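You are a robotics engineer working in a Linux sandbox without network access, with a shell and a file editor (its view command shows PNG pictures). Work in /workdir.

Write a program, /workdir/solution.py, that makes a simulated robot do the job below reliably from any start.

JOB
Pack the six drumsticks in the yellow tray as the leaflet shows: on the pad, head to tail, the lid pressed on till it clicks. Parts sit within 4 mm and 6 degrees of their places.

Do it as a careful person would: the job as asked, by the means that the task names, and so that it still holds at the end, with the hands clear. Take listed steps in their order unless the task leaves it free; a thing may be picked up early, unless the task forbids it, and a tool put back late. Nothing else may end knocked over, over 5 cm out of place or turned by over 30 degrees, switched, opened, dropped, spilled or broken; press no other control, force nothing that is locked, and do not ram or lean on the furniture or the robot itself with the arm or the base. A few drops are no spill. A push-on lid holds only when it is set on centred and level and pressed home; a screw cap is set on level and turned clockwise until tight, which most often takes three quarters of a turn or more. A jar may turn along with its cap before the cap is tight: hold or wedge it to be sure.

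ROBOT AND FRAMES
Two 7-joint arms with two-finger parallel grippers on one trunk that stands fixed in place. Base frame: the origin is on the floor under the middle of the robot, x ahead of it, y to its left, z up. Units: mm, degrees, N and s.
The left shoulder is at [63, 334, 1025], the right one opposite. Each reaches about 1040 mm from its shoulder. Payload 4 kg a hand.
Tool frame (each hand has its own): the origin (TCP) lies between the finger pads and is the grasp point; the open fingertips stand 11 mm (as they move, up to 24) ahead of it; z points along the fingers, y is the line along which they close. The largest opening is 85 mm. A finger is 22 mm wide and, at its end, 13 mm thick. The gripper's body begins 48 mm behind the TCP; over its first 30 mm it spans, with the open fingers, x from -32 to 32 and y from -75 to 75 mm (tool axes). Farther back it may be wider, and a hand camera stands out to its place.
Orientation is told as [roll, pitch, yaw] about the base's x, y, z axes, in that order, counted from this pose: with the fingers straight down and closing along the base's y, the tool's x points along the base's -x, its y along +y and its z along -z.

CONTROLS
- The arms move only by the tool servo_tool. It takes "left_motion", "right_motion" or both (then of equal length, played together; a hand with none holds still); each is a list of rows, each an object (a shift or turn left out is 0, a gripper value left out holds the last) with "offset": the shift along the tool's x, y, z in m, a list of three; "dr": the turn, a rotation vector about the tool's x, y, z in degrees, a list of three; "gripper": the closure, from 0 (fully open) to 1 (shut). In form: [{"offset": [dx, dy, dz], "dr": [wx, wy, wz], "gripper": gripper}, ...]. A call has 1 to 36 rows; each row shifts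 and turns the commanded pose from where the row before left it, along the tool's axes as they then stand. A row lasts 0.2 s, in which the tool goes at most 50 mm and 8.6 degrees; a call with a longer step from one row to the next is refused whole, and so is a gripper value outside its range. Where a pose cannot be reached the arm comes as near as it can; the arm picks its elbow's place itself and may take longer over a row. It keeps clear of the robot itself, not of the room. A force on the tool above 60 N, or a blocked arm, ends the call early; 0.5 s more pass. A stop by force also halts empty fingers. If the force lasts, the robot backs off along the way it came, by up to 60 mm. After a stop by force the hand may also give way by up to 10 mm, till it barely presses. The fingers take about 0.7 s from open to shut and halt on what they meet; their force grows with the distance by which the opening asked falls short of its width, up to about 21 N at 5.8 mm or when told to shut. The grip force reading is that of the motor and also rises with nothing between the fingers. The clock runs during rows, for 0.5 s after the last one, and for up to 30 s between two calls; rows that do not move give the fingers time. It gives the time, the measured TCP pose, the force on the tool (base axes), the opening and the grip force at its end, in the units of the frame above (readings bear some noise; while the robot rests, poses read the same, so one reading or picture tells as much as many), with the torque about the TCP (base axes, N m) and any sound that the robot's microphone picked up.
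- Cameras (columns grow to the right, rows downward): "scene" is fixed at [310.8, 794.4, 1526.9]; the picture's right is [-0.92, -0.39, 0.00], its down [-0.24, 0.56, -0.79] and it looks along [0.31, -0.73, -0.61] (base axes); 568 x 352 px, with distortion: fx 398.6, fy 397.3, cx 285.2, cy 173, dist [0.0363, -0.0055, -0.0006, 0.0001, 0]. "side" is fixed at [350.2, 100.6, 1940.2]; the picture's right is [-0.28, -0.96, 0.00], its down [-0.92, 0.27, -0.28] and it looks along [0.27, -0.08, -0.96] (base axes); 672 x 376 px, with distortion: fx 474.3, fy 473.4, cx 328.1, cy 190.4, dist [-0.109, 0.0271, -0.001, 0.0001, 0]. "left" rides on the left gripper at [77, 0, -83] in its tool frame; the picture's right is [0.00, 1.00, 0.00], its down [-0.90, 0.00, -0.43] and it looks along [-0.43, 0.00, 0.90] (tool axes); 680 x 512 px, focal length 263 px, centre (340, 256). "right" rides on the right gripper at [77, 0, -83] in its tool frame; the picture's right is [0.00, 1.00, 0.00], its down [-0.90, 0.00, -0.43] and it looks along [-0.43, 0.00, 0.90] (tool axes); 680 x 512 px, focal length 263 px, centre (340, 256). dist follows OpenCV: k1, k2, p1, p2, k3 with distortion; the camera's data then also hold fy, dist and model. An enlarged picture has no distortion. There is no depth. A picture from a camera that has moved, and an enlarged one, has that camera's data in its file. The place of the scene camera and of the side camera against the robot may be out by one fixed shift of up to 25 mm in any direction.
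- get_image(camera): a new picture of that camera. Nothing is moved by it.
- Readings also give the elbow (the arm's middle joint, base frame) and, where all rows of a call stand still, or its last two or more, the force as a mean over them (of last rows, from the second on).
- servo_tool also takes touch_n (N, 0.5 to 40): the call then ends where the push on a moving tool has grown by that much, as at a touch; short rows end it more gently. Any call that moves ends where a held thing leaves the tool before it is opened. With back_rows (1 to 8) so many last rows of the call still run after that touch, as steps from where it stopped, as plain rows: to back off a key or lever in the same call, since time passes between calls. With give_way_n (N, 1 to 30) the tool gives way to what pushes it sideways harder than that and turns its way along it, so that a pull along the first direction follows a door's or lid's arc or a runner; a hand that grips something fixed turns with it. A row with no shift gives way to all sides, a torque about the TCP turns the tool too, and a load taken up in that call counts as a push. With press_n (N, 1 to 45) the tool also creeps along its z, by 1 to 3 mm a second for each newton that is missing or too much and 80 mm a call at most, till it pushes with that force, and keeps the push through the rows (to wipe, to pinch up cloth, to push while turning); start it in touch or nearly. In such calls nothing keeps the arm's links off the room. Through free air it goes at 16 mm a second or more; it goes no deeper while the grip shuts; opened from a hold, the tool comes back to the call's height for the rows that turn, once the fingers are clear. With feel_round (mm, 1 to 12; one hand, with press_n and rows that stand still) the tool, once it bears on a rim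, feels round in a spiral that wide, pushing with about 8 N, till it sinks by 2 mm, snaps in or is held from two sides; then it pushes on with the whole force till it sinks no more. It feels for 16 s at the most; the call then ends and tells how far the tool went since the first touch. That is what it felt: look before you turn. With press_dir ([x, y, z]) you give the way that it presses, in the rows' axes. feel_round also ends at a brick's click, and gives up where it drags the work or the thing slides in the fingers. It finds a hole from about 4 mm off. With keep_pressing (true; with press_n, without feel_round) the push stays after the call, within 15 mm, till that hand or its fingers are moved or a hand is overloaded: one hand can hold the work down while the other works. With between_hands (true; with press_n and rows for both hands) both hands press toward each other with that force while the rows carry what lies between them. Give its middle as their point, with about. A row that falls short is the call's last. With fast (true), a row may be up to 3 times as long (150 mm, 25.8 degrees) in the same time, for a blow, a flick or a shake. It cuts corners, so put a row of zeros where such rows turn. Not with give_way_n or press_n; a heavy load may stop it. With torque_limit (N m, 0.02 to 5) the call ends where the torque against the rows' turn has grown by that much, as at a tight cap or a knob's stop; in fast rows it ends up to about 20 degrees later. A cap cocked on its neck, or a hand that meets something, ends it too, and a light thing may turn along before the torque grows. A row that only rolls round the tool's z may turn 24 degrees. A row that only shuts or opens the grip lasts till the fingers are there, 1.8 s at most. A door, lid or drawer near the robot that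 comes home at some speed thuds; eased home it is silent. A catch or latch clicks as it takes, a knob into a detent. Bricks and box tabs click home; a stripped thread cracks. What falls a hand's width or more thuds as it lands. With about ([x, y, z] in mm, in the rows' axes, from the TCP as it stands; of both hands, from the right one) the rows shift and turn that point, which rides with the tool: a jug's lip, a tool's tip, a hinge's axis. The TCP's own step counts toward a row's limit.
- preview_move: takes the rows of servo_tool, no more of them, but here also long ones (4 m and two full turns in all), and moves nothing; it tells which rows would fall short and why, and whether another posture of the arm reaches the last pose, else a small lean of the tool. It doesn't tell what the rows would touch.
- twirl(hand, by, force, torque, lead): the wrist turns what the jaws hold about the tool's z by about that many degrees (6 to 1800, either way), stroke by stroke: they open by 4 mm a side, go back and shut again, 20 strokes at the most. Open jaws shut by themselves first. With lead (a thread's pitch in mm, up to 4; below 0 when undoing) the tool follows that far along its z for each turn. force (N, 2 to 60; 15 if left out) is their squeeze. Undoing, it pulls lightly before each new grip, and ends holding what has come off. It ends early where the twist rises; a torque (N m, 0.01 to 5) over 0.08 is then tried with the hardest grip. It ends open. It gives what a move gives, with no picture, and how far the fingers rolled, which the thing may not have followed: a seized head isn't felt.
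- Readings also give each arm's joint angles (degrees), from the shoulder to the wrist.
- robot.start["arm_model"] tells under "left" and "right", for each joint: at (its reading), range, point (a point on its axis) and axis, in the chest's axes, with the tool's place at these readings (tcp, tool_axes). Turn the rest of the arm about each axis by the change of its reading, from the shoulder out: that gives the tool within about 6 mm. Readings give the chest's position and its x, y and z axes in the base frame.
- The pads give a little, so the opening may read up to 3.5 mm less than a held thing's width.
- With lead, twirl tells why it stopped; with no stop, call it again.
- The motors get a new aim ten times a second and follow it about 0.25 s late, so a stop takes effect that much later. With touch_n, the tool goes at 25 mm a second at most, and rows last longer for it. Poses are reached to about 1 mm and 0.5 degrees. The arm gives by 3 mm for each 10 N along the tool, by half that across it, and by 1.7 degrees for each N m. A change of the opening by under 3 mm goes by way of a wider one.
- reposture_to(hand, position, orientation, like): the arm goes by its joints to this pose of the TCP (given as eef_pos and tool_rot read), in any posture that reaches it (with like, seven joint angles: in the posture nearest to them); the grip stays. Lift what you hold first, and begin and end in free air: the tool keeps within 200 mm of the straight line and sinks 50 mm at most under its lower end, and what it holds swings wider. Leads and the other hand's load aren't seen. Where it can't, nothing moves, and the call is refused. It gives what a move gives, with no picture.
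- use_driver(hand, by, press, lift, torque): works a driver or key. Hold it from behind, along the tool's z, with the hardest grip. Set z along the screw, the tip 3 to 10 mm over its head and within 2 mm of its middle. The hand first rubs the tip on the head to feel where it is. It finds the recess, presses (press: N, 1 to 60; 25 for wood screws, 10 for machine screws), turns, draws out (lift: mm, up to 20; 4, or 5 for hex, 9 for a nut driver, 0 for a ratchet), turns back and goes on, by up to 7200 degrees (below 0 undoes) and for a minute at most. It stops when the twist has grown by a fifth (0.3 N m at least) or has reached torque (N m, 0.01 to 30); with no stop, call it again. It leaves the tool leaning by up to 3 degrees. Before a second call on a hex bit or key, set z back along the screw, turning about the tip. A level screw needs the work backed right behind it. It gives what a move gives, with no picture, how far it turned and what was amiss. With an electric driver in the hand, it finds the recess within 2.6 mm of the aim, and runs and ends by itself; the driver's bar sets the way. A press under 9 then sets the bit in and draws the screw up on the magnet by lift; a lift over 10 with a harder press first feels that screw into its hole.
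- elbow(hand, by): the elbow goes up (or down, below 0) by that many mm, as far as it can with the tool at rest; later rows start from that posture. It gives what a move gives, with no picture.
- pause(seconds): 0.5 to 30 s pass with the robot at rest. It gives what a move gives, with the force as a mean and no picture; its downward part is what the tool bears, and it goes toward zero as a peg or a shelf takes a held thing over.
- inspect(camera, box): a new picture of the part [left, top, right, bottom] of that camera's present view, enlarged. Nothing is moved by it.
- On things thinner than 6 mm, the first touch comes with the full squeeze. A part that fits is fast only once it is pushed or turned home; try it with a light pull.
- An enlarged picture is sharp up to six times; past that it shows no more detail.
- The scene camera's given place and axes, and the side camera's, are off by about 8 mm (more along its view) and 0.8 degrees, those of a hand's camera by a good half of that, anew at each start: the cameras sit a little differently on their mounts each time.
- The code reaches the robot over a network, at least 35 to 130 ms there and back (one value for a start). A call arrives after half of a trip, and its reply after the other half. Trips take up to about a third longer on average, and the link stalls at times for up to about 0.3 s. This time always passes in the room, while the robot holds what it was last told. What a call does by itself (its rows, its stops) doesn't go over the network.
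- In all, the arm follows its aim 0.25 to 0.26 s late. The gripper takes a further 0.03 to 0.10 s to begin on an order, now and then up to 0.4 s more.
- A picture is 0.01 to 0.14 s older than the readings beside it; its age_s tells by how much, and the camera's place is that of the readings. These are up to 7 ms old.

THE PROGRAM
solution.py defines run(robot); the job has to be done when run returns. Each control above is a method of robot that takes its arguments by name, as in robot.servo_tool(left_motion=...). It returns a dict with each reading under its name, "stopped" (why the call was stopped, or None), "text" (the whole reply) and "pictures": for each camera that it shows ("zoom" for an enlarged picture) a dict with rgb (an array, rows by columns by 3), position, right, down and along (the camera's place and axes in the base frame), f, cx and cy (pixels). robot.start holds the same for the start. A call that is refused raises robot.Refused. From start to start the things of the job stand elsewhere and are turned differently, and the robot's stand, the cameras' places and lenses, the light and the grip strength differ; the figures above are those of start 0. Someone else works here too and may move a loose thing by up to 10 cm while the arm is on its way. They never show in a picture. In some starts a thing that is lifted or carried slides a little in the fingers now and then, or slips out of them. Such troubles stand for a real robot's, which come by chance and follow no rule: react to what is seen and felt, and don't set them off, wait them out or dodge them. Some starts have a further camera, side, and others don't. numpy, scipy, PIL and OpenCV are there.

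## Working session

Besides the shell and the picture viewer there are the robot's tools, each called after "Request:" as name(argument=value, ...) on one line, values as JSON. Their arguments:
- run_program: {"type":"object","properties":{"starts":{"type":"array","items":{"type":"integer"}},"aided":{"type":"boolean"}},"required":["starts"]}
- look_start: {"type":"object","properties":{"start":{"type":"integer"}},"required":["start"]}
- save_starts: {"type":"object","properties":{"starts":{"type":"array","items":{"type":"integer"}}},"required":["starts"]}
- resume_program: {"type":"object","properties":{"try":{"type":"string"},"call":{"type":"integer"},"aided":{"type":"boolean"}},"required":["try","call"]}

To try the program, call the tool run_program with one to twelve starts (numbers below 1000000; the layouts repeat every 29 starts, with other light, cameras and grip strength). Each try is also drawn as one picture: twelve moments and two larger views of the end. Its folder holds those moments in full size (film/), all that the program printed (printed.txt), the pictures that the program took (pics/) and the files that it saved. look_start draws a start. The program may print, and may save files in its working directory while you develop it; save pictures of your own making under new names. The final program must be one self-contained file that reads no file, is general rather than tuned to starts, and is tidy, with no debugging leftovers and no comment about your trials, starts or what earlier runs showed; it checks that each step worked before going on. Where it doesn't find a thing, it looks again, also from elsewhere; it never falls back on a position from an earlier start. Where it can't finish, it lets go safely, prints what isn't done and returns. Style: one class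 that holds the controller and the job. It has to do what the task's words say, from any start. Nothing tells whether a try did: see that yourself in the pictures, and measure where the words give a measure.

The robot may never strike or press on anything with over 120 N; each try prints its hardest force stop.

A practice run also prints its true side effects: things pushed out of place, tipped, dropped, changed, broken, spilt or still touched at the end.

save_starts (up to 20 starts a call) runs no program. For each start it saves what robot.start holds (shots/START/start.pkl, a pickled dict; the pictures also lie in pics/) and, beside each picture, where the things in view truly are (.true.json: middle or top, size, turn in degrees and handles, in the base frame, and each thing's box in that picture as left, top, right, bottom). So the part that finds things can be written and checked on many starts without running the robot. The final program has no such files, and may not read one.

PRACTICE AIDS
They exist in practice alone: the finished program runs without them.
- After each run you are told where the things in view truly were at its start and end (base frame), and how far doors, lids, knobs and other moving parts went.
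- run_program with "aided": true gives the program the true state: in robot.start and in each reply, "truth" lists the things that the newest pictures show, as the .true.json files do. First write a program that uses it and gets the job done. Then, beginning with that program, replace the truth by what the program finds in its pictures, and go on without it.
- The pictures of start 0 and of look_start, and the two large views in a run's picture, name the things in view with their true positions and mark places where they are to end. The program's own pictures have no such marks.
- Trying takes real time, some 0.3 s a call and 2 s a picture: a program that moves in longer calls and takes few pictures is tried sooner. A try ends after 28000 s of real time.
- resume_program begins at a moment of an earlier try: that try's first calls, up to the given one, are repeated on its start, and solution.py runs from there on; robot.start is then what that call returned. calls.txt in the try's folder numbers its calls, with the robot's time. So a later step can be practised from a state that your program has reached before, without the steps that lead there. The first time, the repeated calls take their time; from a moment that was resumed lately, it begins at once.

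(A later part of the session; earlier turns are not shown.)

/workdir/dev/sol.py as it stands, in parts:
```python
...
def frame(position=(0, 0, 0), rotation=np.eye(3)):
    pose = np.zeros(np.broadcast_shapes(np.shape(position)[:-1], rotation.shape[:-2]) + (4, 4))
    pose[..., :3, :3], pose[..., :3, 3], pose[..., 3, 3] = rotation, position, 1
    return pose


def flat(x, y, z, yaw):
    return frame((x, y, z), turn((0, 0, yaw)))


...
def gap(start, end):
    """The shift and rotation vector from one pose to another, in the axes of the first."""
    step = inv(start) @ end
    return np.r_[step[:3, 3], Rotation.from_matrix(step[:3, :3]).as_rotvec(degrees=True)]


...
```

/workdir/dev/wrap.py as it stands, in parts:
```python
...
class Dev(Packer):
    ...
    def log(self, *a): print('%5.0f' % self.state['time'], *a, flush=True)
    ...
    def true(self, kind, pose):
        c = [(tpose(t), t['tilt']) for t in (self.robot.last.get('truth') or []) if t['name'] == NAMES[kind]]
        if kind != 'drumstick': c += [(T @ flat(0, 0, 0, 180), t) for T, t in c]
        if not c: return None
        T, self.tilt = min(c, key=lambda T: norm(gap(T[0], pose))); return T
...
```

```bash
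cd /workdir; grep -l SLIDE runs/016*/log.txt; for r in $(grep -l SLIDE runs/016*/log.txt); do grep -n -A12 SLIDE $r | grep -e SLIDE -e truly -e STOP -e 'refind pad' -e 'track_tray' | cut -c1-170 | head -60; done
```

```text
runs/016_start7/log.txt
31:  157 == step 0 pad left at [590. 122. 848.] slopes [0. 0.] flip 90 lean [ 0. -0.] cost 0 SLIDE
32-  165     #24 refind pad sup 0.99 view 0.96 moved [ 0.2  0.3 -0.1  0.2 -0.  -0. ] true-err [ 0.5  1.2  0.   0.2 -0.  -0.2] tilt 0
33-  165     #24 track_tray tray sup 0.99 view 0.84 moved [-0.   0.3 -0.  -0.  -0.  -0. ] true-err [ 1.2  1.7 -0.2 -0.  -0.   0.3] tilt 0
34-  171   STOP stopped in row 11 (left hand): the force on the tool changed by as much as  [0.1 1.6 5. ] [0.2, 0.1, 1.0]
35-  182     #25 track_tray tray sup 0.96 view 0.97 moved [ 1.8 -7.3  0.1 -0.  -0.   0.3] true-err [ 0.8  1.4 -0.1 -0.  -0.  -0.4] tilt 0
36-  184     #26 track_tray tray sup 0.98 view 1.00 moved [ 0.4 -0.4  0.1 -0.  -0.   0. ] true-err [ 1.2  1.   0.  -0.  -0.  -0.4] tilt 0
38-  184   truly (-2.2 9.0 2.5 -2.0 TILT 4)
39:  184 == step 0 pad left at [591. 122. 848.] slopes [0. 0.] flip 90 lean [ 0. -0.] cost 0 SLIDE
40-  187     #27 refind pad sup 0.99 view 1.00 moved [  8.7 -23.   -1.6   4.    0.3   2.2] true-err [ 1.2  1.5 -0.6  4.   0.2 -0. ] tilt 4
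42-  189     #28 track_tray tray sup 0.97 view 1.00 moved [ 0.   0.  -0.1  0.  -0.   0. ] true-err [ 1.3  1.  -0.2  0.  -0.  -0.3] tilt 0
43-  192     #29 track_tray tray sup 0.95 view 0.96 moved [-0.5 -0.1 -0.1 -0.   0.  -0. ] true-err [ 0.8  0.9 -0.2 -0.   0.  -0.4] tilt 0
45-  192   truly (-2.2 9.0 2.5 -2.0 TILT 4)
46:  192 == step 0 pad left at [597.  98. 846.] slopes [0. 3.] flip 90 lean [ 0. -0.] cost 0 SLIDE
47-  195     #30 refind pad sup 0.96 view 0.93 moved [-0.  -0.   0.4  2.4  0.1  0. ] true-err [ 0.8  1.5 -0.   2.4  0.1  0. ] tilt 4
48-  195     #30 track_tray tray sup 0.99 view 0.86 moved [ 0.1  0.1  0.1  0.  -0.  -0. ] true-err [ 0.9  1.  -0.   0.  -0.  -0.4] tilt 0
49-  204   STOP stopped in row 11 (left hand): the force on the tool changed by as much as  [-0.1  0.7  6. ] [0.6, -0.1, -0.1]
50-  211     #31 track_tray tray sup 0.98 view 1.00 moved [ 0.9 -8.8 -0.  -0.  -0.   0.5] true-err [ 0.6  1.1 -0.1 -0.  -0.   0.2] tilt 0
51-  213     #32 track_tray tray sup 0.98 view 1.00 moved [ 0.3  0.  -0.1  0.  -0.   0.1] true-err [ 0.9  1.1 -0.2  0.  -0.   0.2] tilt 0
53-  213   truly (-2.2 9.0 2.5 -2.0 TILT 4)
54:  213 == step 0 pad left at [598.  90. 846.] slopes [0. 4.] flip 90 lean [ 0. -0.] cost 0 SLIDE
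55-  216     #33 refind pad sup 0.99 view 0.93 moved [-0.1  0.1  0.  -0.1  0.1  0. ] true-err [ 0.4  1.9 -0.5  4.2  0.   0.5] tilt 4
56-  216     #33 track_tray tray sup 0.99 view 0.87 moved [-0.1  0.   0.1  0.  -0.  -0.1] true-err [ 0.8  1.2 -0.   0.  -0.   0.2] tilt 0
57-  222   STOP stopped in row 10 (left hand): the force on the tool changed by as much as  [0.1 0.1 6.2] [-0.3, 0.6, 0.6]
58-  230     #34 track_tray tray sup 0.95 view 1.00 moved [ 2.  -8.1 -0.   0.  -0.   0.6] true-err [ 0.7  2.1 -0.1  0.  -0.  -0.2] tilt 0
59-  232     #35 track_tray tray sup 0.97 view 1.00 moved [ 0.  -0.8 -0.1  0.  -0.   0.2] true-err [ 0.7  1.3 -0.2  0.  -0.  -0.1] tilt 0
61-  232   truly (-2.0 10.0 2.5 -2.0 TILT 4)
62:  232 == step 0 pad left at [599.  81. 846.] slopes [0. 3.] flip 90 lean [ 0. -0.] cost 0 SLIDE
63-  235     #36 refind pad sup 0.97 view 0.94 moved [ 0.2 -0.3 -0.3  2.2  0.2  0. ] true-err [ 0.6  0.8 -0.4  2.2  0.2  0.2] tilt 4
64-  235     #36 track_tray tray sup 0.98 view 0.87 moved [ 0.1 -0.1 -0.   0.  -0.  -0.1] true-err [ 0.8  1.2 -0.1  0.  -0.  -0.1] tilt 0
65-  243   STOP stopped in row 9 (left hand): the force on the tool changed by as much as w [-0.2 -0.6  5.9] [0.5, -0.8, 0.7]
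66-  250     #37 track_tray tray sup 0.97 view 0.98 moved [ 1.3 -2.7 -0.1  0.  -0.   0.4] true-err [ 1.1  1.5 -0.2  0.  -0.   0.2] tilt 0
67-  252     #38 track_tray tray sup 0.98 view 0.97 moved [ 0.1 -0.1  0.1  0.  -0.   0. ] true-err [ 1.1  1.4 -0.   0.  -0.   0.2] tilt 0
69-  252   truly (-2.0 4.0 1.5 -1.0 TILT 4)
70:  252 == step 0 pad left at [601.  72. 846.] slopes [0. 1.] flip 90 lean [ 0. -0.] cost 0 SLIDE
71-  256     #39 refind pad sup 0.97 view 0.93 moved [-0.4  0.   0.   2.  -0.1  0. ] true-err [ 0.7  1.2  0.5  2.  -0.1 -0.2] tilt 4
72-  256     #39 track_tray tray sup 0.98 view 0.87 moved [-0.2  0.   0.2  0.  -0.  -0. ] true-err [ 1.   1.4  0.   0.  -0.   0.2] tilt 0
73-  264   STOP stopped in row 10 (left hand): the force on the tool changed by as much as  [1.4 0.7 5.7] [-0.6, -0.9, -0.6]
74-  271     #40 track_tray tray sup 0.98 view 0.97 moved [ 0.6 -0.1 -0.1  0.  -0.   0. ] true-err [ 0.5  1.2 -0.3  0.  -0.   0.2] tilt 0
75-  273     #41 track_tray tray sup 0.98 view 1.00 moved [ 0.3 -0.1  0.1  0.  -0.  -0.1] true-err [ 0.9  1.1 -0.1  0.  -0.   0.1] tilt 0
77-  273   truly (-2.0 2.0 1.5 -1.0 TILT 3)
78:  273 == step 0 pad left at [602.  70. 846.] slopes [0. 1.] flip 90 lean [ 0. -0.] cost 0 SLIDE
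79-  276     #42 refind pad sup 0.98 view 0.94 moved [0.  0.2 0.4 1.9 0.  0. ] true-err [ 1.2  0.9  0.6  1.9  0.  -0.2] tilt 3
80-  276     #42 track_tray tray sup 0.98 view 0.86 moved [-0.1  0.2  0.1  0.  -0.   0. ] true-err [ 0.8  1.2  0.   0.  -0.   0.2] tilt 0
81-  285   STOP stopped in row 12 (left hand): the force on the tool changed by as much as  [ 1.7 -0.1  5.5] [0.6, 0.0, -0.1]
82-  291     #43 track_tray tray sup 0.98 view 0.96 moved [ 0.3 -0.2 -0.1 -0.  -0.   0. ] true-err [ 1.   1.1 -0.2 -0.  -0.   0.2] tilt 0
83-  293     #44 track_tray tray sup 0.98 view 1.00 moved [ 0.5  0.2  0.2  0.  -0.  -0. ] true-err [ 1.5  1.3  0.1  0.  -0.   0.2] tilt 0
85-  293   truly (-1.0 1.0 1.5 -1.0 TILT 3)
86:  293 == step 0 pad left at [603.  70. 846.] slopes [0. 1.] flip 90 lean [ 0. -0.] cost 0 SLIDE
87-  296     #45 refind pad sup 0.98 view 0.94 moved [-0.3 -0.1 -0.1  1.8 -0.2 -0.1] true-err [ 0.4  1.5  0.5  1.8 -0.2 -0.3] tilt 3
88-  296     #45 track_tray tray sup 0.98 view 0.87 moved [-0.3 -0.2  0.1  0.   0.   0. ] true-err [ 1.2  1.1 -0.   0.   0.   0.2] tilt 0
89-  304   STOP stopped in row 10 (left hand): the force on the tool changed by as much as  [0.5 0.  6. ] [-0.5, 0.4, 0.5]
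90-  310     #46 track_tray tray sup 0.97 view 1.00 moved [-0.1 -0.   0.1 -0.  -0.   0. ] true-err [ 1.1  1.1 -0.1 -0.  -0.   0.2] tilt 0
92-  310   truly (0.0 1.0 -0.5 -1.0)
```

```bash
cd /workdir; cat > dev/e3.py <<'EOF'

CASES = {0:(0,10,0),1:(0,-14,0),2:(5,22,0),3:(-8,-20,3),5:(10,0,0),6:(0,0,8),7:(-6,8,-8),8:(6,-10,12),9:(0,6,0),10:(-11,-4,2)}
KEYS = {}
class Exp(Dev):
    first = True
    def choose(self, index):
        if index > 0: raise SystemError('done')
        self.n = getattr(self, 'n', 0) + 1
        if self.n > 7: raise SystemError('gave up')
        j = super().choose(index)
        if self.first and j is not None and j.place is not None:
            self.first = False
            key = tuple(np.round(self.true('tray', self.tray)[:2, 3])) 
            dx, dy, dyaw = list(CASES.values())[int(self.dice.integers(10))] if CASE is None else CASE
            self.log('CASE', dx, dy, dyaw); self.tray0 = self.true('tray', self.tray)
            j.place = frame((dx, dy, 3)) @ j.place @ flat(0, 0, 0, dyaw); j.target = self.tray @ j.place
        return j
    def review(self, hand):
        ok = super().review(hand); self.log('  tray moved', gap(self.tray0, self.true('tray', self.tray))[[0, 1, 5]]); return ok
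CASE = None
Dev = Exp
EOF
cat dev/sol.py dev/wrap.py dev/e3.py > solution.py
```

```text
(no output)
```

Request:
run_program(starts=[11,12,14,15,17,18,19,20,21,22], aided=true)

```text
start 11: the program ran to its end; ended at 272 s after 152 calls; force stops 0; side effects: none; picture: runs/017_start11/film.png
truly, at the start (base frame, mm): yellow meat tray middle [622.0, 31.0, 855.0], turned 1.0 degrees; white soaker pad middle [557.0, 375.0, 859.0], turned -90.0 degrees; chicken drumstick middle [576.0, -157.0, 862.0], turned 7.0 degrees; chicken drumstick middle [574.0, -245.0, 862.0], turned -12.0 degrees; chicken drumstick middle [578.0, -332.0, 862.0], turned 176.0 degrees; chicken drumstick middle [710.0, -159.0, 862.0], turned -174.0 degrees; chicken drumstick middle [708.0, -247.0, 862.0], turned 9.0 degrees; chicken drumstick middle [623.0, -440.0, 858.0], turned -8.0 degrees; clear pack lid middle [692.0, 375.0, 867.0], turned -90.0 degrees; steel chicken tray middle [642.0, -245.0, 846.0], turned -90.0 degrees; blue parts tray middle [642.0, 375.0, 849.0], turned -90.0 degrees
truly, at the end (base frame, mm): yellow meat tray middle [615.0, 12.0, 855.0], turned 2.0 degrees; white soaker pad middle [615.0, 17.0, 847.0], turned 2.0 degrees; chicken drumstick middle [576.0, -157.0, 862.0], turned 7.0 degrees; chicken drumstick middle [574.0, -245.0, 862.0], turned -12.0 degrees; chicken drumstick middle [578.0, -332.0, 862.0], turned 176.0 degrees; chicken drumstick middle [710.0, -159.0, 862.0], turned -174.0 degrees; chicken drumstick middle [708.0, -247.0, 862.0], turned 9.0 degrees; chicken drumstick middle [623.0, -440.0, 858.0], turned -8.0 degrees; clear pack lid middle [692.0, 375.0, 867.0], turned -90.0 degrees; drumstick pack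 leaflet middle [882.0, 40.0, 973.0], turned -90.0 degrees; blue parts tray middle [642.0, 375.0, 849.0], turned -90.0 degrees; steel chicken tray middle [642.0, -245.0, 846.0], turned -90.0 degrees; measuring jug middle [1060.0, 130.0, 912.0], turned -90.0 degrees
== step 7 SLIDE 6 | SystemError: gave up real 480

start 12: the program ran to its end; ended at 253 s after 152 calls; force stops 0; side effects: none; picture: runs/017_start12/film.png
truly, at the start (base frame, mm): yellow meat tray middle [607.0, 62.0, 855.0], turned -172.0 degrees; white soaker pad middle [557.0, 325.0, 859.0], turned -90.0 degrees; chicken drumstick middle [659.0, -82.0, 858.0], turned 12.0 degrees; chicken drumstick middle [574.0, -295.0, 862.0], turned -12.0 degrees; chicken drumstick middle [578.0, -382.0, 862.0], turned 176.0 degrees; chicken drumstick middle [710.0, -209.0, 862.0], turned -174.0 degrees; chicken drumstick middle [708.0, -297.0, 862.0], turned 9.0 degrees; chicken drumstick middle [709.0, -384.0, 862.0], turned -6.0 degrees; clear pack lid middle [692.0, 325.0, 867.0], turned -90.0 degrees; steel chicken tray middle [642.0, -295.0, 846.0], turned -90.0 degrees; blue parts tray middle [642.0, 325.0, 849.0], turned -90.0 degrees
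truly, at the end (base frame, mm): yellow meat tray middle [611.0, 38.0, 855.0], turned -172.0 degrees; white soaker pad middle [610.0, 42.0, 847.0], turned 8.0 degrees; chicken drumstick middle [659.0, -82.0, 858.0], turned 12.0 degrees; chicken drumstick middle [574.0, -295.0, 862.0], turned -12.0 degrees; chicken drumstick middle [578.0, -382.0, 862.0], turned 176.0 degrees; chicken drumstick middle [710.0, -209.0, 862.0], turned -174.0 degrees; chicken drumstick middle [708.0, -297.0, 862.0], turned 9.0 degrees; chicken drumstick middle [709.0, -384.0, 862.0], turned -6.0 degrees; clear pack lid middle [692.0, 325.0, 867.0], turned -90.0 degrees; blue parts tray middle [642.0, 325.0, 849.0], turned -90.0 degrees; drumstick pack leaflet middle [883.0, -9.0, 973.0], turned -90.0 degrees; steel chicken tray middle [642.0, -295.0, 846.0], turned -90.0 degrees
== step 7 SLIDE 6 | SystemError: gave up real 489

start 14: the program ran to its end; ended at 244 s after 146 calls; force stops 0; side effects: none; picture: runs/017_start14/film.png
truly, at the start (base frame, mm): yellow meat tray middle [638.0, 6.0, 855.0], turned -171.0 degrees; white soaker pad middle [557.0, 275.0, 859.0], turned -90.0 degrees; chicken drumstick middle [576.0, -257.0, 862.0], turned 7.0 degrees; chicken drumstick middle [574.0, -345.0, 862.0], turned -12.0 degrees; chicken drumstick middle [578.0, -432.0, 862.0], turned 176.0 degrees; chicken drumstick middle [710.0, -259.0, 862.0], turned -174.0 degrees; chicken drumstick middle [708.0, -347.0, 862.0], turned 9.0 degrees; chicken drumstick middle [709.0, -434.0, 862.0], turned -6.0 degrees; clear pack lid middle [692.0, 275.0, 867.0], turned -90.0 degrees; steel chicken tray middle [642.0, -345.0, 846.0], turned -90.0 degrees; blue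 parts tray middle [642.0, 275.0, 849.0], turned -90.0 degrees
truly, at the end (base frame, mm): yellow meat tray middle [637.0, -15.0, 855.0], turned -170.0 degrees; white soaker pad middle [637.0, -10.0, 847.0], turned 10.0 degrees; chicken drumstick middle [576.0, -257.0, 862.0], turned 7.0 degrees; chicken drumstick middle [574.0, -345.0, 862.0], turned -12.0 degrees; chicken drumstick middle [578.0, -432.0, 862.0], turned 176.0 degrees; chicken drumstick middle [710.0, -259.0, 862.0], turned -174.0 degrees; chicken drumstick middle [708.0, -347.0, 862.0], turned 9.0 degrees; chicken drumstick middle [709.0, -434.0, 862.0], turned -6.0 degrees; clear pack lid middle [692.0, 275.0, 867.0], turned -90.0 degrees; drumstick pack leaflet middle [882.0, -60.0, 973.0], turned -90.0 degrees; blue parts tray middle [642.0, 275.0, 849.0], turned -90.0 degrees; steel chicken tray middle [642.0, -345.0, 846.0], turned -90.0 degrees
truly, parts that move: spray bottle trigger turns from 0 (shut) to 20 (open) degrees: -0 at the start, -0 to -0 on the way, -0 at the end
== step 7 SLIDE 6 | SystemError: gave up real 464

start 15: the program ran to its end; ended at 250 s after 146 calls; force stops 0; side effects: none; picture: runs/017_start15/film.png
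truly, at the start (base frame, mm): yellow meat tray middle [633.0, 12.0, 855.0], turned -128.0 degrees; white soaker pad middle [557.0, 325.0, 859.0], turned -90.0 degrees; chicken drumstick middle [576.0, -207.0, 862.0], turned 7.0 degrees; chicken drumstick middle [574.0, -295.0, 862.0], turned -12.0 degrees; chicken drumstick middle [578.0, -382.0, 862.0], turned 176.0 degrees; chicken drumstick middle [699.0, -480.0, 858.0], turned -173.0 degrees; chicken drumstick middle [708.0, -297.0, 862.0], turned 9.0 degrees; chicken drumstick middle [709.0, -384.0, 862.0], turned -6.0 degrees; clear pack lid middle [692.0, 325.0, 867.0], turned -90.0 degrees; steel chicken tray middle [642.0, -295.0, 846.0], turned -90.0 degrees; blue parts tray middle [642.0, 325.0, 849.0], turned -90.0 degrees
truly, at the end (base frame, mm): yellow meat tray middle [646.0, 3.0, 855.0], turned -128.0 degrees; white soaker pad middle [644.0, 5.0, 847.0], turned -128.0 degrees; chicken drumstick middle [576.0, -207.0, 862.0], turned 7.0 degrees; chicken drumstick middle [574.0, -295.0, 862.0], turned -12.0 degrees; chicken drumstick middle [578.0, -382.0, 862.0], turned 176.0 degrees; chicken drumstick middle [699.0, -480.0, 858.0], turned -173.0 degrees; chicken drumstick middle [708.0, -297.0, 862.0], turned 9.0 degrees; chicken drumstick middle [709.0, -384.0, 862.0], turned -6.0 degrees; clear pack lid middle [692.0, 325.0, 867.0], turned -90.0 degrees; drumstick pack leaflet middle [886.0, 3.0, 973.0], turned -90.0 degrees; blue parts tray middle [642.0, 325.0, 849.0], turned -90.0 degrees; steel chicken tray middle [642.0, -295.0, 846.0], turned -90.0 degrees; measuring jug middle [1060.0, 80.0, 912.0], turned -90.0 degrees
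== step 7 SLIDE 6 | SystemError: gave up real 470

start 17: the program ran to its end; ended at 250 s after 152 calls; force stops 0; side effects: none; picture: runs/017_start17/film.png
truly, at the start (base frame, mm): yellow meat tray middle [569.0, 5.0, 855.0], turned -87.0 degrees; white soaker pad middle [554.0, 356.0, 859.0], turned -86.0 degrees; chicken drumstick middle [576.0, -207.0, 862.0], turned 7.0 degrees; chicken drumstick middle [574.0, -295.0, 862.0], turned -12.0 degrees; chicken drumstick middle [578.0, -382.0, 862.0], turned 176.0 degrees; chicken drumstick middle [708.0, -80.0, 858.0], turned 85.0 degrees; chicken drumstick middle [708.0, -297.0, 862.0], turned 9.0 degrees; chicken drumstick middle [605.0, -510.0, 858.0], turned -165.0 degrees; clear pack lid middle [689.0, 366.0, 867.0], turned -86.0 degrees
truly, at the end (base frame, mm): yellow meat tray middle [588.0, 7.0, 855.0], turned -87.0 degrees; white soaker pad middle [583.0, 7.0, 847.0], turned -87.0 degrees; chicken drumstick middle [576.0, -207.0, 862.0], turned 7.0 degrees; chicken drumstick middle [574.0, -295.0, 862.0], turned -12.0 degrees; chicken drumstick middle [578.0, -382.0, 862.0], turned 176.0 degrees; chicken drumstick middle [708.0, -80.0, 858.0], turned 85.0 degrees; chicken drumstick middle [708.0, -297.0, 862.0], turned 9.0 degrees; chicken drumstick middle [605.0, -510.0, 858.0], turned -165.0 degrees; clear pack lid middle [689.0, 366.0, 867.0], turned -86.0 degrees; drumstick pack leaflet middle [882.0, -10.0, 973.0], turned -90.0 degrees; blue parts tray middle [639.0, 362.0, 849.0], turned -86.0 degrees; steel chicken tray middle [642.0, -295.0, 846.0], turned -90.0 degrees
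== step 7 SLIDE 6 | SystemError: gave up real 487

start 18: the program ran to its end; ended at 244 s after 152 calls; force stops 0; side effects: none; picture: runs/017_start18/film.png
truly, at the start (base frame, mm): yellow meat tray middle [641.0, 125.0, 855.0], turned -117.0 degrees; white soaker pad middle [565.0, 457.0, 859.0], turned -83.0 degrees; chicken drumstick middle [576.0, -107.0, 862.0], turned 7.0 degrees; chicken drumstick middle [574.0, -195.0, 862.0], turned -12.0 degrees; chicken drumstick middle [578.0, -282.0, 862.0], turned 176.0 degrees; chicken drumstick middle [710.0, -109.0, 862.0], turned -174.0 degrees; chicken drumstick middle [708.0, -197.0, 862.0], turned 9.0 degrees; chicken drumstick middle [709.0, -284.0, 862.0], turned -6.0 degrees; clear pack lid middle [699.0, 474.0, 867.0], turned -83.0 degrees; blue parts tray middle [649.0, 468.0, 849.0], turned -83.0 degrees
truly, at the end (base frame, mm): yellow meat tray middle [641.0, 125.0, 855.0], turned -117.0 degrees; white soaker pad middle [642.0, 125.0, 849.0], turned -114.0 degrees; chicken drumstick middle [576.0, -107.0, 862.0], turned 7.0 degrees; chicken drumstick middle [574.0, -195.0, 862.0], turned -12.0 degrees; chicken drumstick middle [578.0, -282.0, 862.0], turned 176.0 degrees; chicken drumstick middle [710.0, -109.0, 862.0], turned -174.0 degrees; chicken drumstick middle [708.0, -197.0, 862.0], turned 9.0 degrees; chicken drumstick middle [709.0, -284.0, 862.0], turned -6.0 degrees; clear pack lid middle [699.0, 474.0, 867.0], turned -83.0 degrees; drumstick pack leaflet middle [882.0, 90.0, 973.0], turned -90.0 degrees; steel chicken tray middle [642.0, -195.0, 846.0], turned -90.0 degrees; blue parts tray middle [649.0, 468.0, 849.0], turned -83.0 degrees
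== step 7 SLIDE 6 | SystemError: gave up real 451

start 19: the program ran to its end; ended at 261 s after 152 calls; force stops 0; side effects: none; picture: runs/017_start19/film.png
truly, at the start (base frame, mm): yellow meat tray middle [632.0, 32.0, 855.0], turned 2.0 degrees; white soaker pad middle [557.0, 325.0, 859.0], turned -90.0 degrees; chicken drumstick middle [530.0, -110.0, 858.0], turned 176.0 degrees; chicken drumstick middle [545.0, -226.0, 862.0], turned -110.0 degrees; chicken drumstick middle [604.0, -517.0, 858.0], turned -19.0 degrees; chicken drumstick middle [710.0, -209.0, 862.0], turned -174.0 degrees; chicken drumstick middle [708.0, -297.0, 862.0], turned 9.0 degrees; chicken drumstick middle [709.0, -384.0, 862.0], turned -6.0 degrees; clear pack lid middle [692.0, 325.0, 867.0], turned -90.0 degrees; steel chicken tray middle [642.0, -295.0, 846.0], turned -90.0 degrees
truly, at the end (base frame, mm): yellow meat tray middle [631.0, 35.0, 855.0], turned 1.0 degrees; white soaker pad middle [629.0, 37.0, 849.0], turned -176.0 degrees; chicken drumstick middle [530.0, -110.0, 858.0], turned 176.0 degrees; chicken drumstick middle [545.0, -226.0, 862.0], turned -110.0 degrees; chicken drumstick middle [604.0, -517.0, 858.0], turned -19.0 degrees; chicken drumstick middle [710.0, -209.0, 862.0], turned -174.0 degrees; chicken drumstick middle [708.0, -297.0, 862.0], turned 9.0 degrees; chicken drumstick middle [709.0, -384.0, 862.0], turned -6.0 degrees; clear pack lid middle [692.0, 325.0, 867.0], turned -90.0 degrees; blue parts tray middle [642.0, 325.0, 849.0], turned -90.0 degrees; drumstick pack leaflet middle [882.0, -10.0, 973.0], turned -90.0 degrees; steel chicken tray middle [642.0, -295.0, 846.0], turned -90.0 degrees
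== step 7 SLIDE 6 | SystemError: gave up real 495

start 20: the program ran to its end; ended at 164 s after 78 calls; force stops 0; side effects: none; picture: runs/017_start20/film.png
truly, at the start (base frame, mm): yellow meat tray middle [681.0, 9.0, 855.0], turned 24.0 degrees; white soaker pad middle [607.0, 325.0, 859.0], turned -90.0 degrees; chicken drumstick middle [626.0, -207.0, 862.0], turned 7.0 degrees; chicken drumstick middle [610.0, -333.0, 862.0], turned -144.0 degrees; chicken drumstick middle [716.0, -491.0, 858.0], turned -8.0 degrees; chicken drumstick middle [760.0, -209.0, 862.0], turned -174.0 degrees; chicken drumstick middle [758.0, -297.0, 862.0], turned 9.0 degrees; chicken drumstick middle [759.0, -384.0, 862.0], turned -6.0 degrees; clear pack lid middle [742.0, 325.0, 867.0], turned -90.0 degrees; blue parts tray middle [692.0, 325.0, 849.0], turned -90.0 degrees
truly, at the end (base frame, mm): yellow meat tray middle [681.0, 9.0, 855.0], turned 24.0 degrees; white soaker pad middle [679.0, 8.0, 845.0], turned 24.0 degrees; chicken drumstick middle [626.0, -207.0, 862.0], turned 7.0 degrees; chicken drumstick middle [610.0, -333.0, 862.0], turned -144.0 degrees; chicken drumstick middle [716.0, -491.0, 858.0], turned -8.0 degrees; chicken drumstick middle [760.0, -209.0, 862.0], turned -174.0 degrees; chicken drumstick middle [758.0, -297.0, 862.0], turned 9.0 degrees; chicken drumstick middle [759.0, -384.0, 862.0], turned -6.0 degrees; clear pack lid middle [742.0, 325.0, 867.0], turned -90.0 degrees; drumstick pack leaflet middle [932.0, -10.0, 973.0], turned -90.0 degrees; blue parts tray middle [692.0, 325.0, 849.0], turned -90.0 degrees; steel chicken tray middle [692.0, -295.0, 846.0], turned -90.0 degrees
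truly, parts that move: bucket handle turns from 93 (shut) to -93 (open) degrees: 93 at the start, 93 to 93 on the way, 93 at the end
== step 2 SLIDE 1 | SystemError: done real 309

start 21: the program ran to its end; ended at 172 s after 94 calls; force stops 0; side effects: none; picture: runs/017_start21/film.png
truly, at the start (base frame, mm): yellow meat tray middle [625.0, -40.0, 855.0], turned 19.0 degrees; white soaker pad middle [557.0, 306.0, 859.0], turned -86.0 degrees; chicken drumstick middle [576.0, -257.0, 862.0], turned 7.0 degrees; chicken drumstick middle [574.0, -345.0, 862.0], turned -12.0 degrees; chicken drumstick middle [578.0, -432.0, 862.0], turned 176.0 degrees; chicken drumstick middle [710.0, -259.0, 862.0], turned -174.0 degrees; chicken drumstick middle [708.0, -347.0, 862.0], turned 9.0 degrees; chicken drumstick middle [600.0, -546.0, 858.0], turned -49.0 degrees; clear pack lid middle [692.0, 316.0, 867.0], turned -86.0 degrees; steel chicken tray middle [642.0, -345.0, 846.0], turned -90.0 degrees; blue parts tray middle [642.0, 312.0, 849.0], turned -86.0 degrees
truly, at the end (base frame, mm): yellow meat tray middle [626.0, -42.0, 855.0], turned 19.0 degrees; white soaker pad middle [628.0, -41.0, 845.0], turned -161.0 degrees; chicken drumstick middle [576.0, -257.0, 862.0], turned 7.0 degrees; chicken drumstick middle [574.0, -345.0, 862.0], turned -12.0 degrees; chicken drumstick middle [578.0, -432.0, 862.0], turned 176.0 degrees; chicken drumstick middle [710.0, -259.0, 862.0], turned -174.0 degrees; chicken drumstick middle [708.0, -347.0, 862.0], turned 9.0 degrees; chicken drumstick middle [600.0, -546.0, 858.0], turned -49.0 degrees; clear pack lid middle [692.0, 316.0, 867.0], turned -86.0 degrees; drumstick pack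 leaflet middle [882.0, -60.0, 973.0], turned -90.0 degrees; blue parts tray middle [642.0, 312.0, 849.0], turned -86.0 degrees; steel chicken tray middle [642.0, -345.0, 846.0], turned -90.0 degrees
== step 2 SLIDE 1 | SystemError: done real 349

start 22: the program ran to its end; ended at 250 s after 152 calls; force stops 0; side effects: none; picture: runs/017_start22/film.png
truly, at the start (base frame, mm): yellow meat tray middle [643.0, 27.0, 855.0], turned -79.0 degrees; white soaker pad middle [607.0, 325.0, 859.0], turned -90.0 degrees; chicken drumstick middle [603.0, -534.0, 858.0], turned -39.0 degrees; chicken drumstick middle [624.0, -295.0, 862.0], turned -12.0 degrees; chicken drumstick middle [628.0, -382.0, 862.0], turned 176.0 degrees; chicken drumstick middle [760.0, -209.0, 862.0], turned -174.0 degrees; chicken drumstick middle [758.0, -297.0, 862.0], turned 9.0 degrees; chicken drumstick middle [759.0, -384.0, 862.0], turned -6.0 degrees; clear pack lid middle [742.0, 325.0, 867.0], turned -90.0 degrees; steel chicken tray middle [692.0, -295.0, 846.0], turned -90.0 degrees; blue parts tray middle [692.0, 325.0, 849.0], turned -90.0 degrees; drumstick pack leaflet middle [932.0, -10.0, 973.0], turned -90.0 degrees
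truly, at the end (base frame, mm): yellow meat tray middle [655.0, 30.0, 855.0], turned -79.0 degrees; white soaker pad middle [653.0, 29.0, 847.0], turned -78.0 degrees; chicken drumstick middle [603.0, -534.0, 858.0], turned -39.0 degrees; chicken drumstick middle [624.0, -295.0, 862.0], turned -12.0 degrees; chicken drumstick middle [628.0, -382.0, 862.0], turned 176.0 degrees; chicken drumstick middle [760.0, -209.0, 862.0], turned -174.0 degrees; chicken drumstick middle [758.0, -297.0, 862.0], turned 9.0 degrees; chicken drumstick middle [759.0, -384.0, 862.0], turned -6.0 degrees; clear pack lid middle [742.0, 325.0, 867.0], turned -90.0 degrees; steel chicken tray middle [692.0, -295.0, 846.0], turned -90.0 degrees; drumstick pack leaflet middle [932.0, -10.0, 973.0], turned -90.0 degrees; blue parts tray middle [692.0, 325.0, 849.0], turned -90.0 degrees
truly, parts that move: bucket handle turns from 93 (shut) to -93 (open) degrees: 93 at the start, 93 to 93 on the way, 93 at the end
== step 7 SLIDE 6 | SystemError: gave up real 469
```

```bash
cd /workdir; for r in runs/017_*; do echo "$r $(grep CASE $r/log.txt)"; paste <(grep truly $r/log.txt | sed 's/.*truly//' | tr -d '\n' | sed 's/\.0//g; s/TILT/T/g') ; grep 'tray moved' $r/log.txt | sed 's/.*moved//' | tr -d '\n' | sed 's/  */ /g'; echo; done; grep -A14 SLIDE runs/017_start18/log.txt | head -24 | cut -c1-170
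```

```text
runs/017_start11    96 CASE 5 22 0
 (6.4 21.9 3.5 -0) (1.4 11 2.5 0 T 4) (1.2 7 1.5 0 T 4) (1.2 6 1.5 0 T 4) (1.2 5 1.5 0 T 4) (1.2 5 1.5 0 T 4) (0.2 5 1.5 0 T 4)
 [ 0. 1. -0.] [-0.1 -3. 1. ] [-2.1 -8. 1. ] [-4.2 -9.9 1. ] [ -5.2 -12.9 1. ] [ -6.3 -15.9 1. ] [ -7.3 -18.9 1. ]
runs/017_start12    88 CASE 0 10 0
 (0.4 10 2.5 0 T 4) (0.3 9.1 1.5 0 T 4) (1.1 7.9 1.5 0 T 4) (-0 7.1 1.5 0 T 4) (0.8 5.9 1.5 1 T 4) (-0.3 5.1 1.5 0 T 4) (-0.4 4.1 1.5 0 T 4)
 [-0.1 -1. -0. ] [-0.8 -5.9 -0. ] [ 0.4 -11.2 -0. ] [ 0.9 -15.3 -0. ] [ -0.7 -19.1 -0. ] [ 1. -21.4 -0. ] [ 0.6 -24.3 -0. ]
runs/017_start14    85 CASE 0 10 0
 (0.4 9 1.5 -1 T 4) (0.3 8.1 1.5 0 T 4) (0.1 7.1 1.5 0 T 4) (1 5.9 1.5 0 T 4) (0.9 4.9 1.5 0 T 4) (0.9 4.9 1.5 0 T 4) (0.9 4.9 1.5 0 T 4)
 [0. 0. 0.] [-0.6 -4. 0. ] [-1.1 -6.9 0. ] [ -1.7 -10.9 1. ] [ -3.3 -14.7 1. ] [ -4. -18.6 1. ] [ -4.3 -20.6 1. ]
runs/017_start15    90 CASE 0 10 0
 (-0 11.4 2.5 0 T 4) (0.4 9.2 1.5 0 T 4) (0.9 7 1.5 0 T 4) (-0.7 5.8 1.5 0 T 4) (0.5 4.2 1.5 0 T 4) (0.3 2.8 1.5 0 T 4) (0.3 2.8 1.5 0 T 4)
 [ 0. -0. 0.] [-0.5 -4.2 0. ] [-0.2 -7.8 0. ] [ 0.8 -10.8 0. ] [ 0.6 -12.2 0. ] [ 1.1 -14.4 0. ] [ 0.9 -15.8 0. ]
runs/017_start17    88 CASE 0 10 0
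 (0.5 9 2.5 0 T 4) (0.2 7 1.5 -0 T 4) (0.3 5 1.5 0 T 4) (0.3 6 1.5 0 T 4) (0.3 5 1.5 0 T 4) (0.3 5 1.5 0 T 4) (0.3 5 1.5 0 T 4)
 [0. 0. 0.] [-0.2 -4. -1. ] [-0.4 -7. 0. ] [ -0.6 -11. 0. ] [ -0.7 -13. 0. ] [ 1.2 -16.1 0. ] [ 1. -19.1 0. ]
runs/017_start18    89 CASE 0 0 8
 (-0.9 -0.5 3.5 8) (0 0 3.5 7) (0.9 0.5 3.5 5) (-0.5 0.9 3.5 4) (-0.5 0.9 3.5 3) (-1.3 0.4 3.5 3) (0.5 -0.9 3.5 3)
 [0. 0. 0.] [0. 0. 0.] [0. 0. 0.] [0. 0. 0.] [0. 0. 0.] [0. 0. 0.] [0. 0. 0.]
runs/017_start19    99 CASE 6 -10 12
 (5.6 -10.2 3.5 12) (0.9 -4 3.5 8) (-0 -2 3.5 6) (-0 0 3.5 5) (-1 1 3.5 5) (-1 1 3.5 4) (-2 2 3.5 3)
 [-0. -0. 0.] [-0. -0. 0.] [ 0.1 3. -1. ] [ 0.1 3. -1. ] [-0.9 3. -1. ] [-0.9 3. -1. ] [-0.9 3. -1. ]
runs/017_start20    94 CASE -11 -4 2
 (-11.5 -3.6 2.5 2) (-2.2 -0.1 -0.5 -0)
 [-0. 0. -0.] [-0. 0. -0.]
runs/017_start21    94 CASE 10 0 0
 (9.8 0.9 1.5 1) (2.2 0.3 -0.5 -0)
 [ 0.3 -2.2 0. ] [ 0.3 -2.2 0. ]
runs/017_start22    90 CASE 0 10 0
 (-0.1 10.2 2.5 1 T 4) (-0.4 8.2 1.5 1 T 4) (-0.7 6.3 1.5 0 T 4) (0.2 6.1 1.5 1 T 4) (-0.2 4.1 1.5 1 T 4) (-0.2 4.1 1.5 1 T 4) (-0.6 2.2 1.5 1 T 4)
 [0. 0. 0.] [-0.6 -2.9 0. ] [-1. -4.9 1. ] [-0.5 -8. 0. ] [ 0.1 -10.2 0. ] [ 0.7 -12.4 0. ] [ 0.7 -12.4 0. ]
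  142 == step 0 pad left at [640. 124. 847.] slopes [-0.  0.] flip 90 lean [ 0. -0.] cost 0 SLIDE
  145     #25 refind pad sup 0.99 view 0.97 moved [-0.1  0.2  0.1 -0.   0.1  0. ] true-err [-0.2  1.  -0.1 -0.   0.1  0.4] tilt 0
  145     #25 track_tray tray sup 0.98 view 0.84 moved [-0.3  0.2  0.   0.   0.  -0. ] true-err [-0.6  1.  -0.6  0.   0.   0.1] tilt 0
  153   STOP stopped in row 10 (left hand): the force on the tool changed by as much as  [ 1.4 -0.3  5.2] [-0.6, -0.7, 0.5]
  157     #26 track_tray tray sup 0.97 view 1.00 moved [ 0.1 -0.1 -0.  -0.   0.  -0. ] true-err [-0.5  0.9 -0.7 -0.   0.   0.1] tilt 0
  159     #27 track_tray tray sup 0.97 view 0.95 moved [ 0.  -0.4 -0.  -0.  -0.   0. ] true-err [-0.5  0.6 -0.6 -0.  -0.   0.1] tilt 0
  159   review #27 [] (0.98 0.3 0.5 3.9 0.0 6.6)
  159   truly (0.0 0.0 3.5 7.0)
  159   tray moved [0. 0. 0.]
  159 == step 0 pad left at [640. 125. 847.] slopes [-0.  0.] flip 90 lean [ 0. -0.] cost 0 SLIDE
  162     #28 refind pad sup 0.99 view 1.00 moved [-0.1 -0.1 -0.1 -0.1  0.  -0. ] true-err [-0.1  1.  -0.2 -0.1  0.  -0.3] tilt 0
  162     #28 track_tray tray sup 0.98 view 0.85 moved [-0.   0.3 -0.  -0.   0.  -0. ] true-err [-0.5  0.9 -0.6 -0.   0.   0.1] tilt 0
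  168   STOP stopped in row 11 (left hand): the force on the tool changed by as much as  [-1.1  0.4  5.9] [-0.1, 0.1, 0.9]
  174     #29 track_tray tray sup 0.97 view 0.98 moved [ 0.1 -0.5  0.1 -0.  -0.   0. ] true-err [-0.4  0.3 -0.5 -0.  -0.   0.1] tilt 0
  176     #30 track_tray tray sup 0.97 view 1.00 moved [-0.3  0.  -0.1 -0.   0.  -0. ] true-err [-0.7  0.4 -0.7 -0.   0.   0.1] tilt 0
  176   review #30 [] (0.99 1.0 -0.0 4.0 -0.1 4.7)
  176   truly (0.9 0.5 3.5 5.0)
  176   tray moved [0. 0. 0.]
  176 == step 0 pad left at [641. 125. 847.] slopes [-0. -0.] flip 90 lean [ 0. -0.] cost 0 SLIDE
  179     #31 refind pad sup 0.99 view 0.94 moved [ 0.4  0.2  0.1 -0.   0.1  0. ] true-err [-0.2  0.2 -0.1 -0.   0.1 -0.2] tilt 0
  179     #31 track_tray tray sup 0.98 view 0.85 moved [ 0.4  0.5  0.1 -0.  -0.   0. ] true-err [-0.3  0.9 -0.5 -0.  -0.   0.1] tilt 0
  185   STOP stopped in row 8 (left hand): the force on the tool changed by as much as w [0.7 0.2 5.5] [0.1, -0.5, -0.1]
  189     #32 track_tray tray sup 0.97 view 0.99 moved [-0.2  0.2 -0.2 -0.   0.  -0.1] true-err [-0.5  1.  -0.8 -0.   0.   0.1] tilt 0
  192     #33 track_tray tray sup 0.96 view 1.00 moved [-0.  -0.6  0.2 -0.  -0.   0. ] true-err [-0.5  0.5 -0.4 -0.  -0.   0.1] tilt 0
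```

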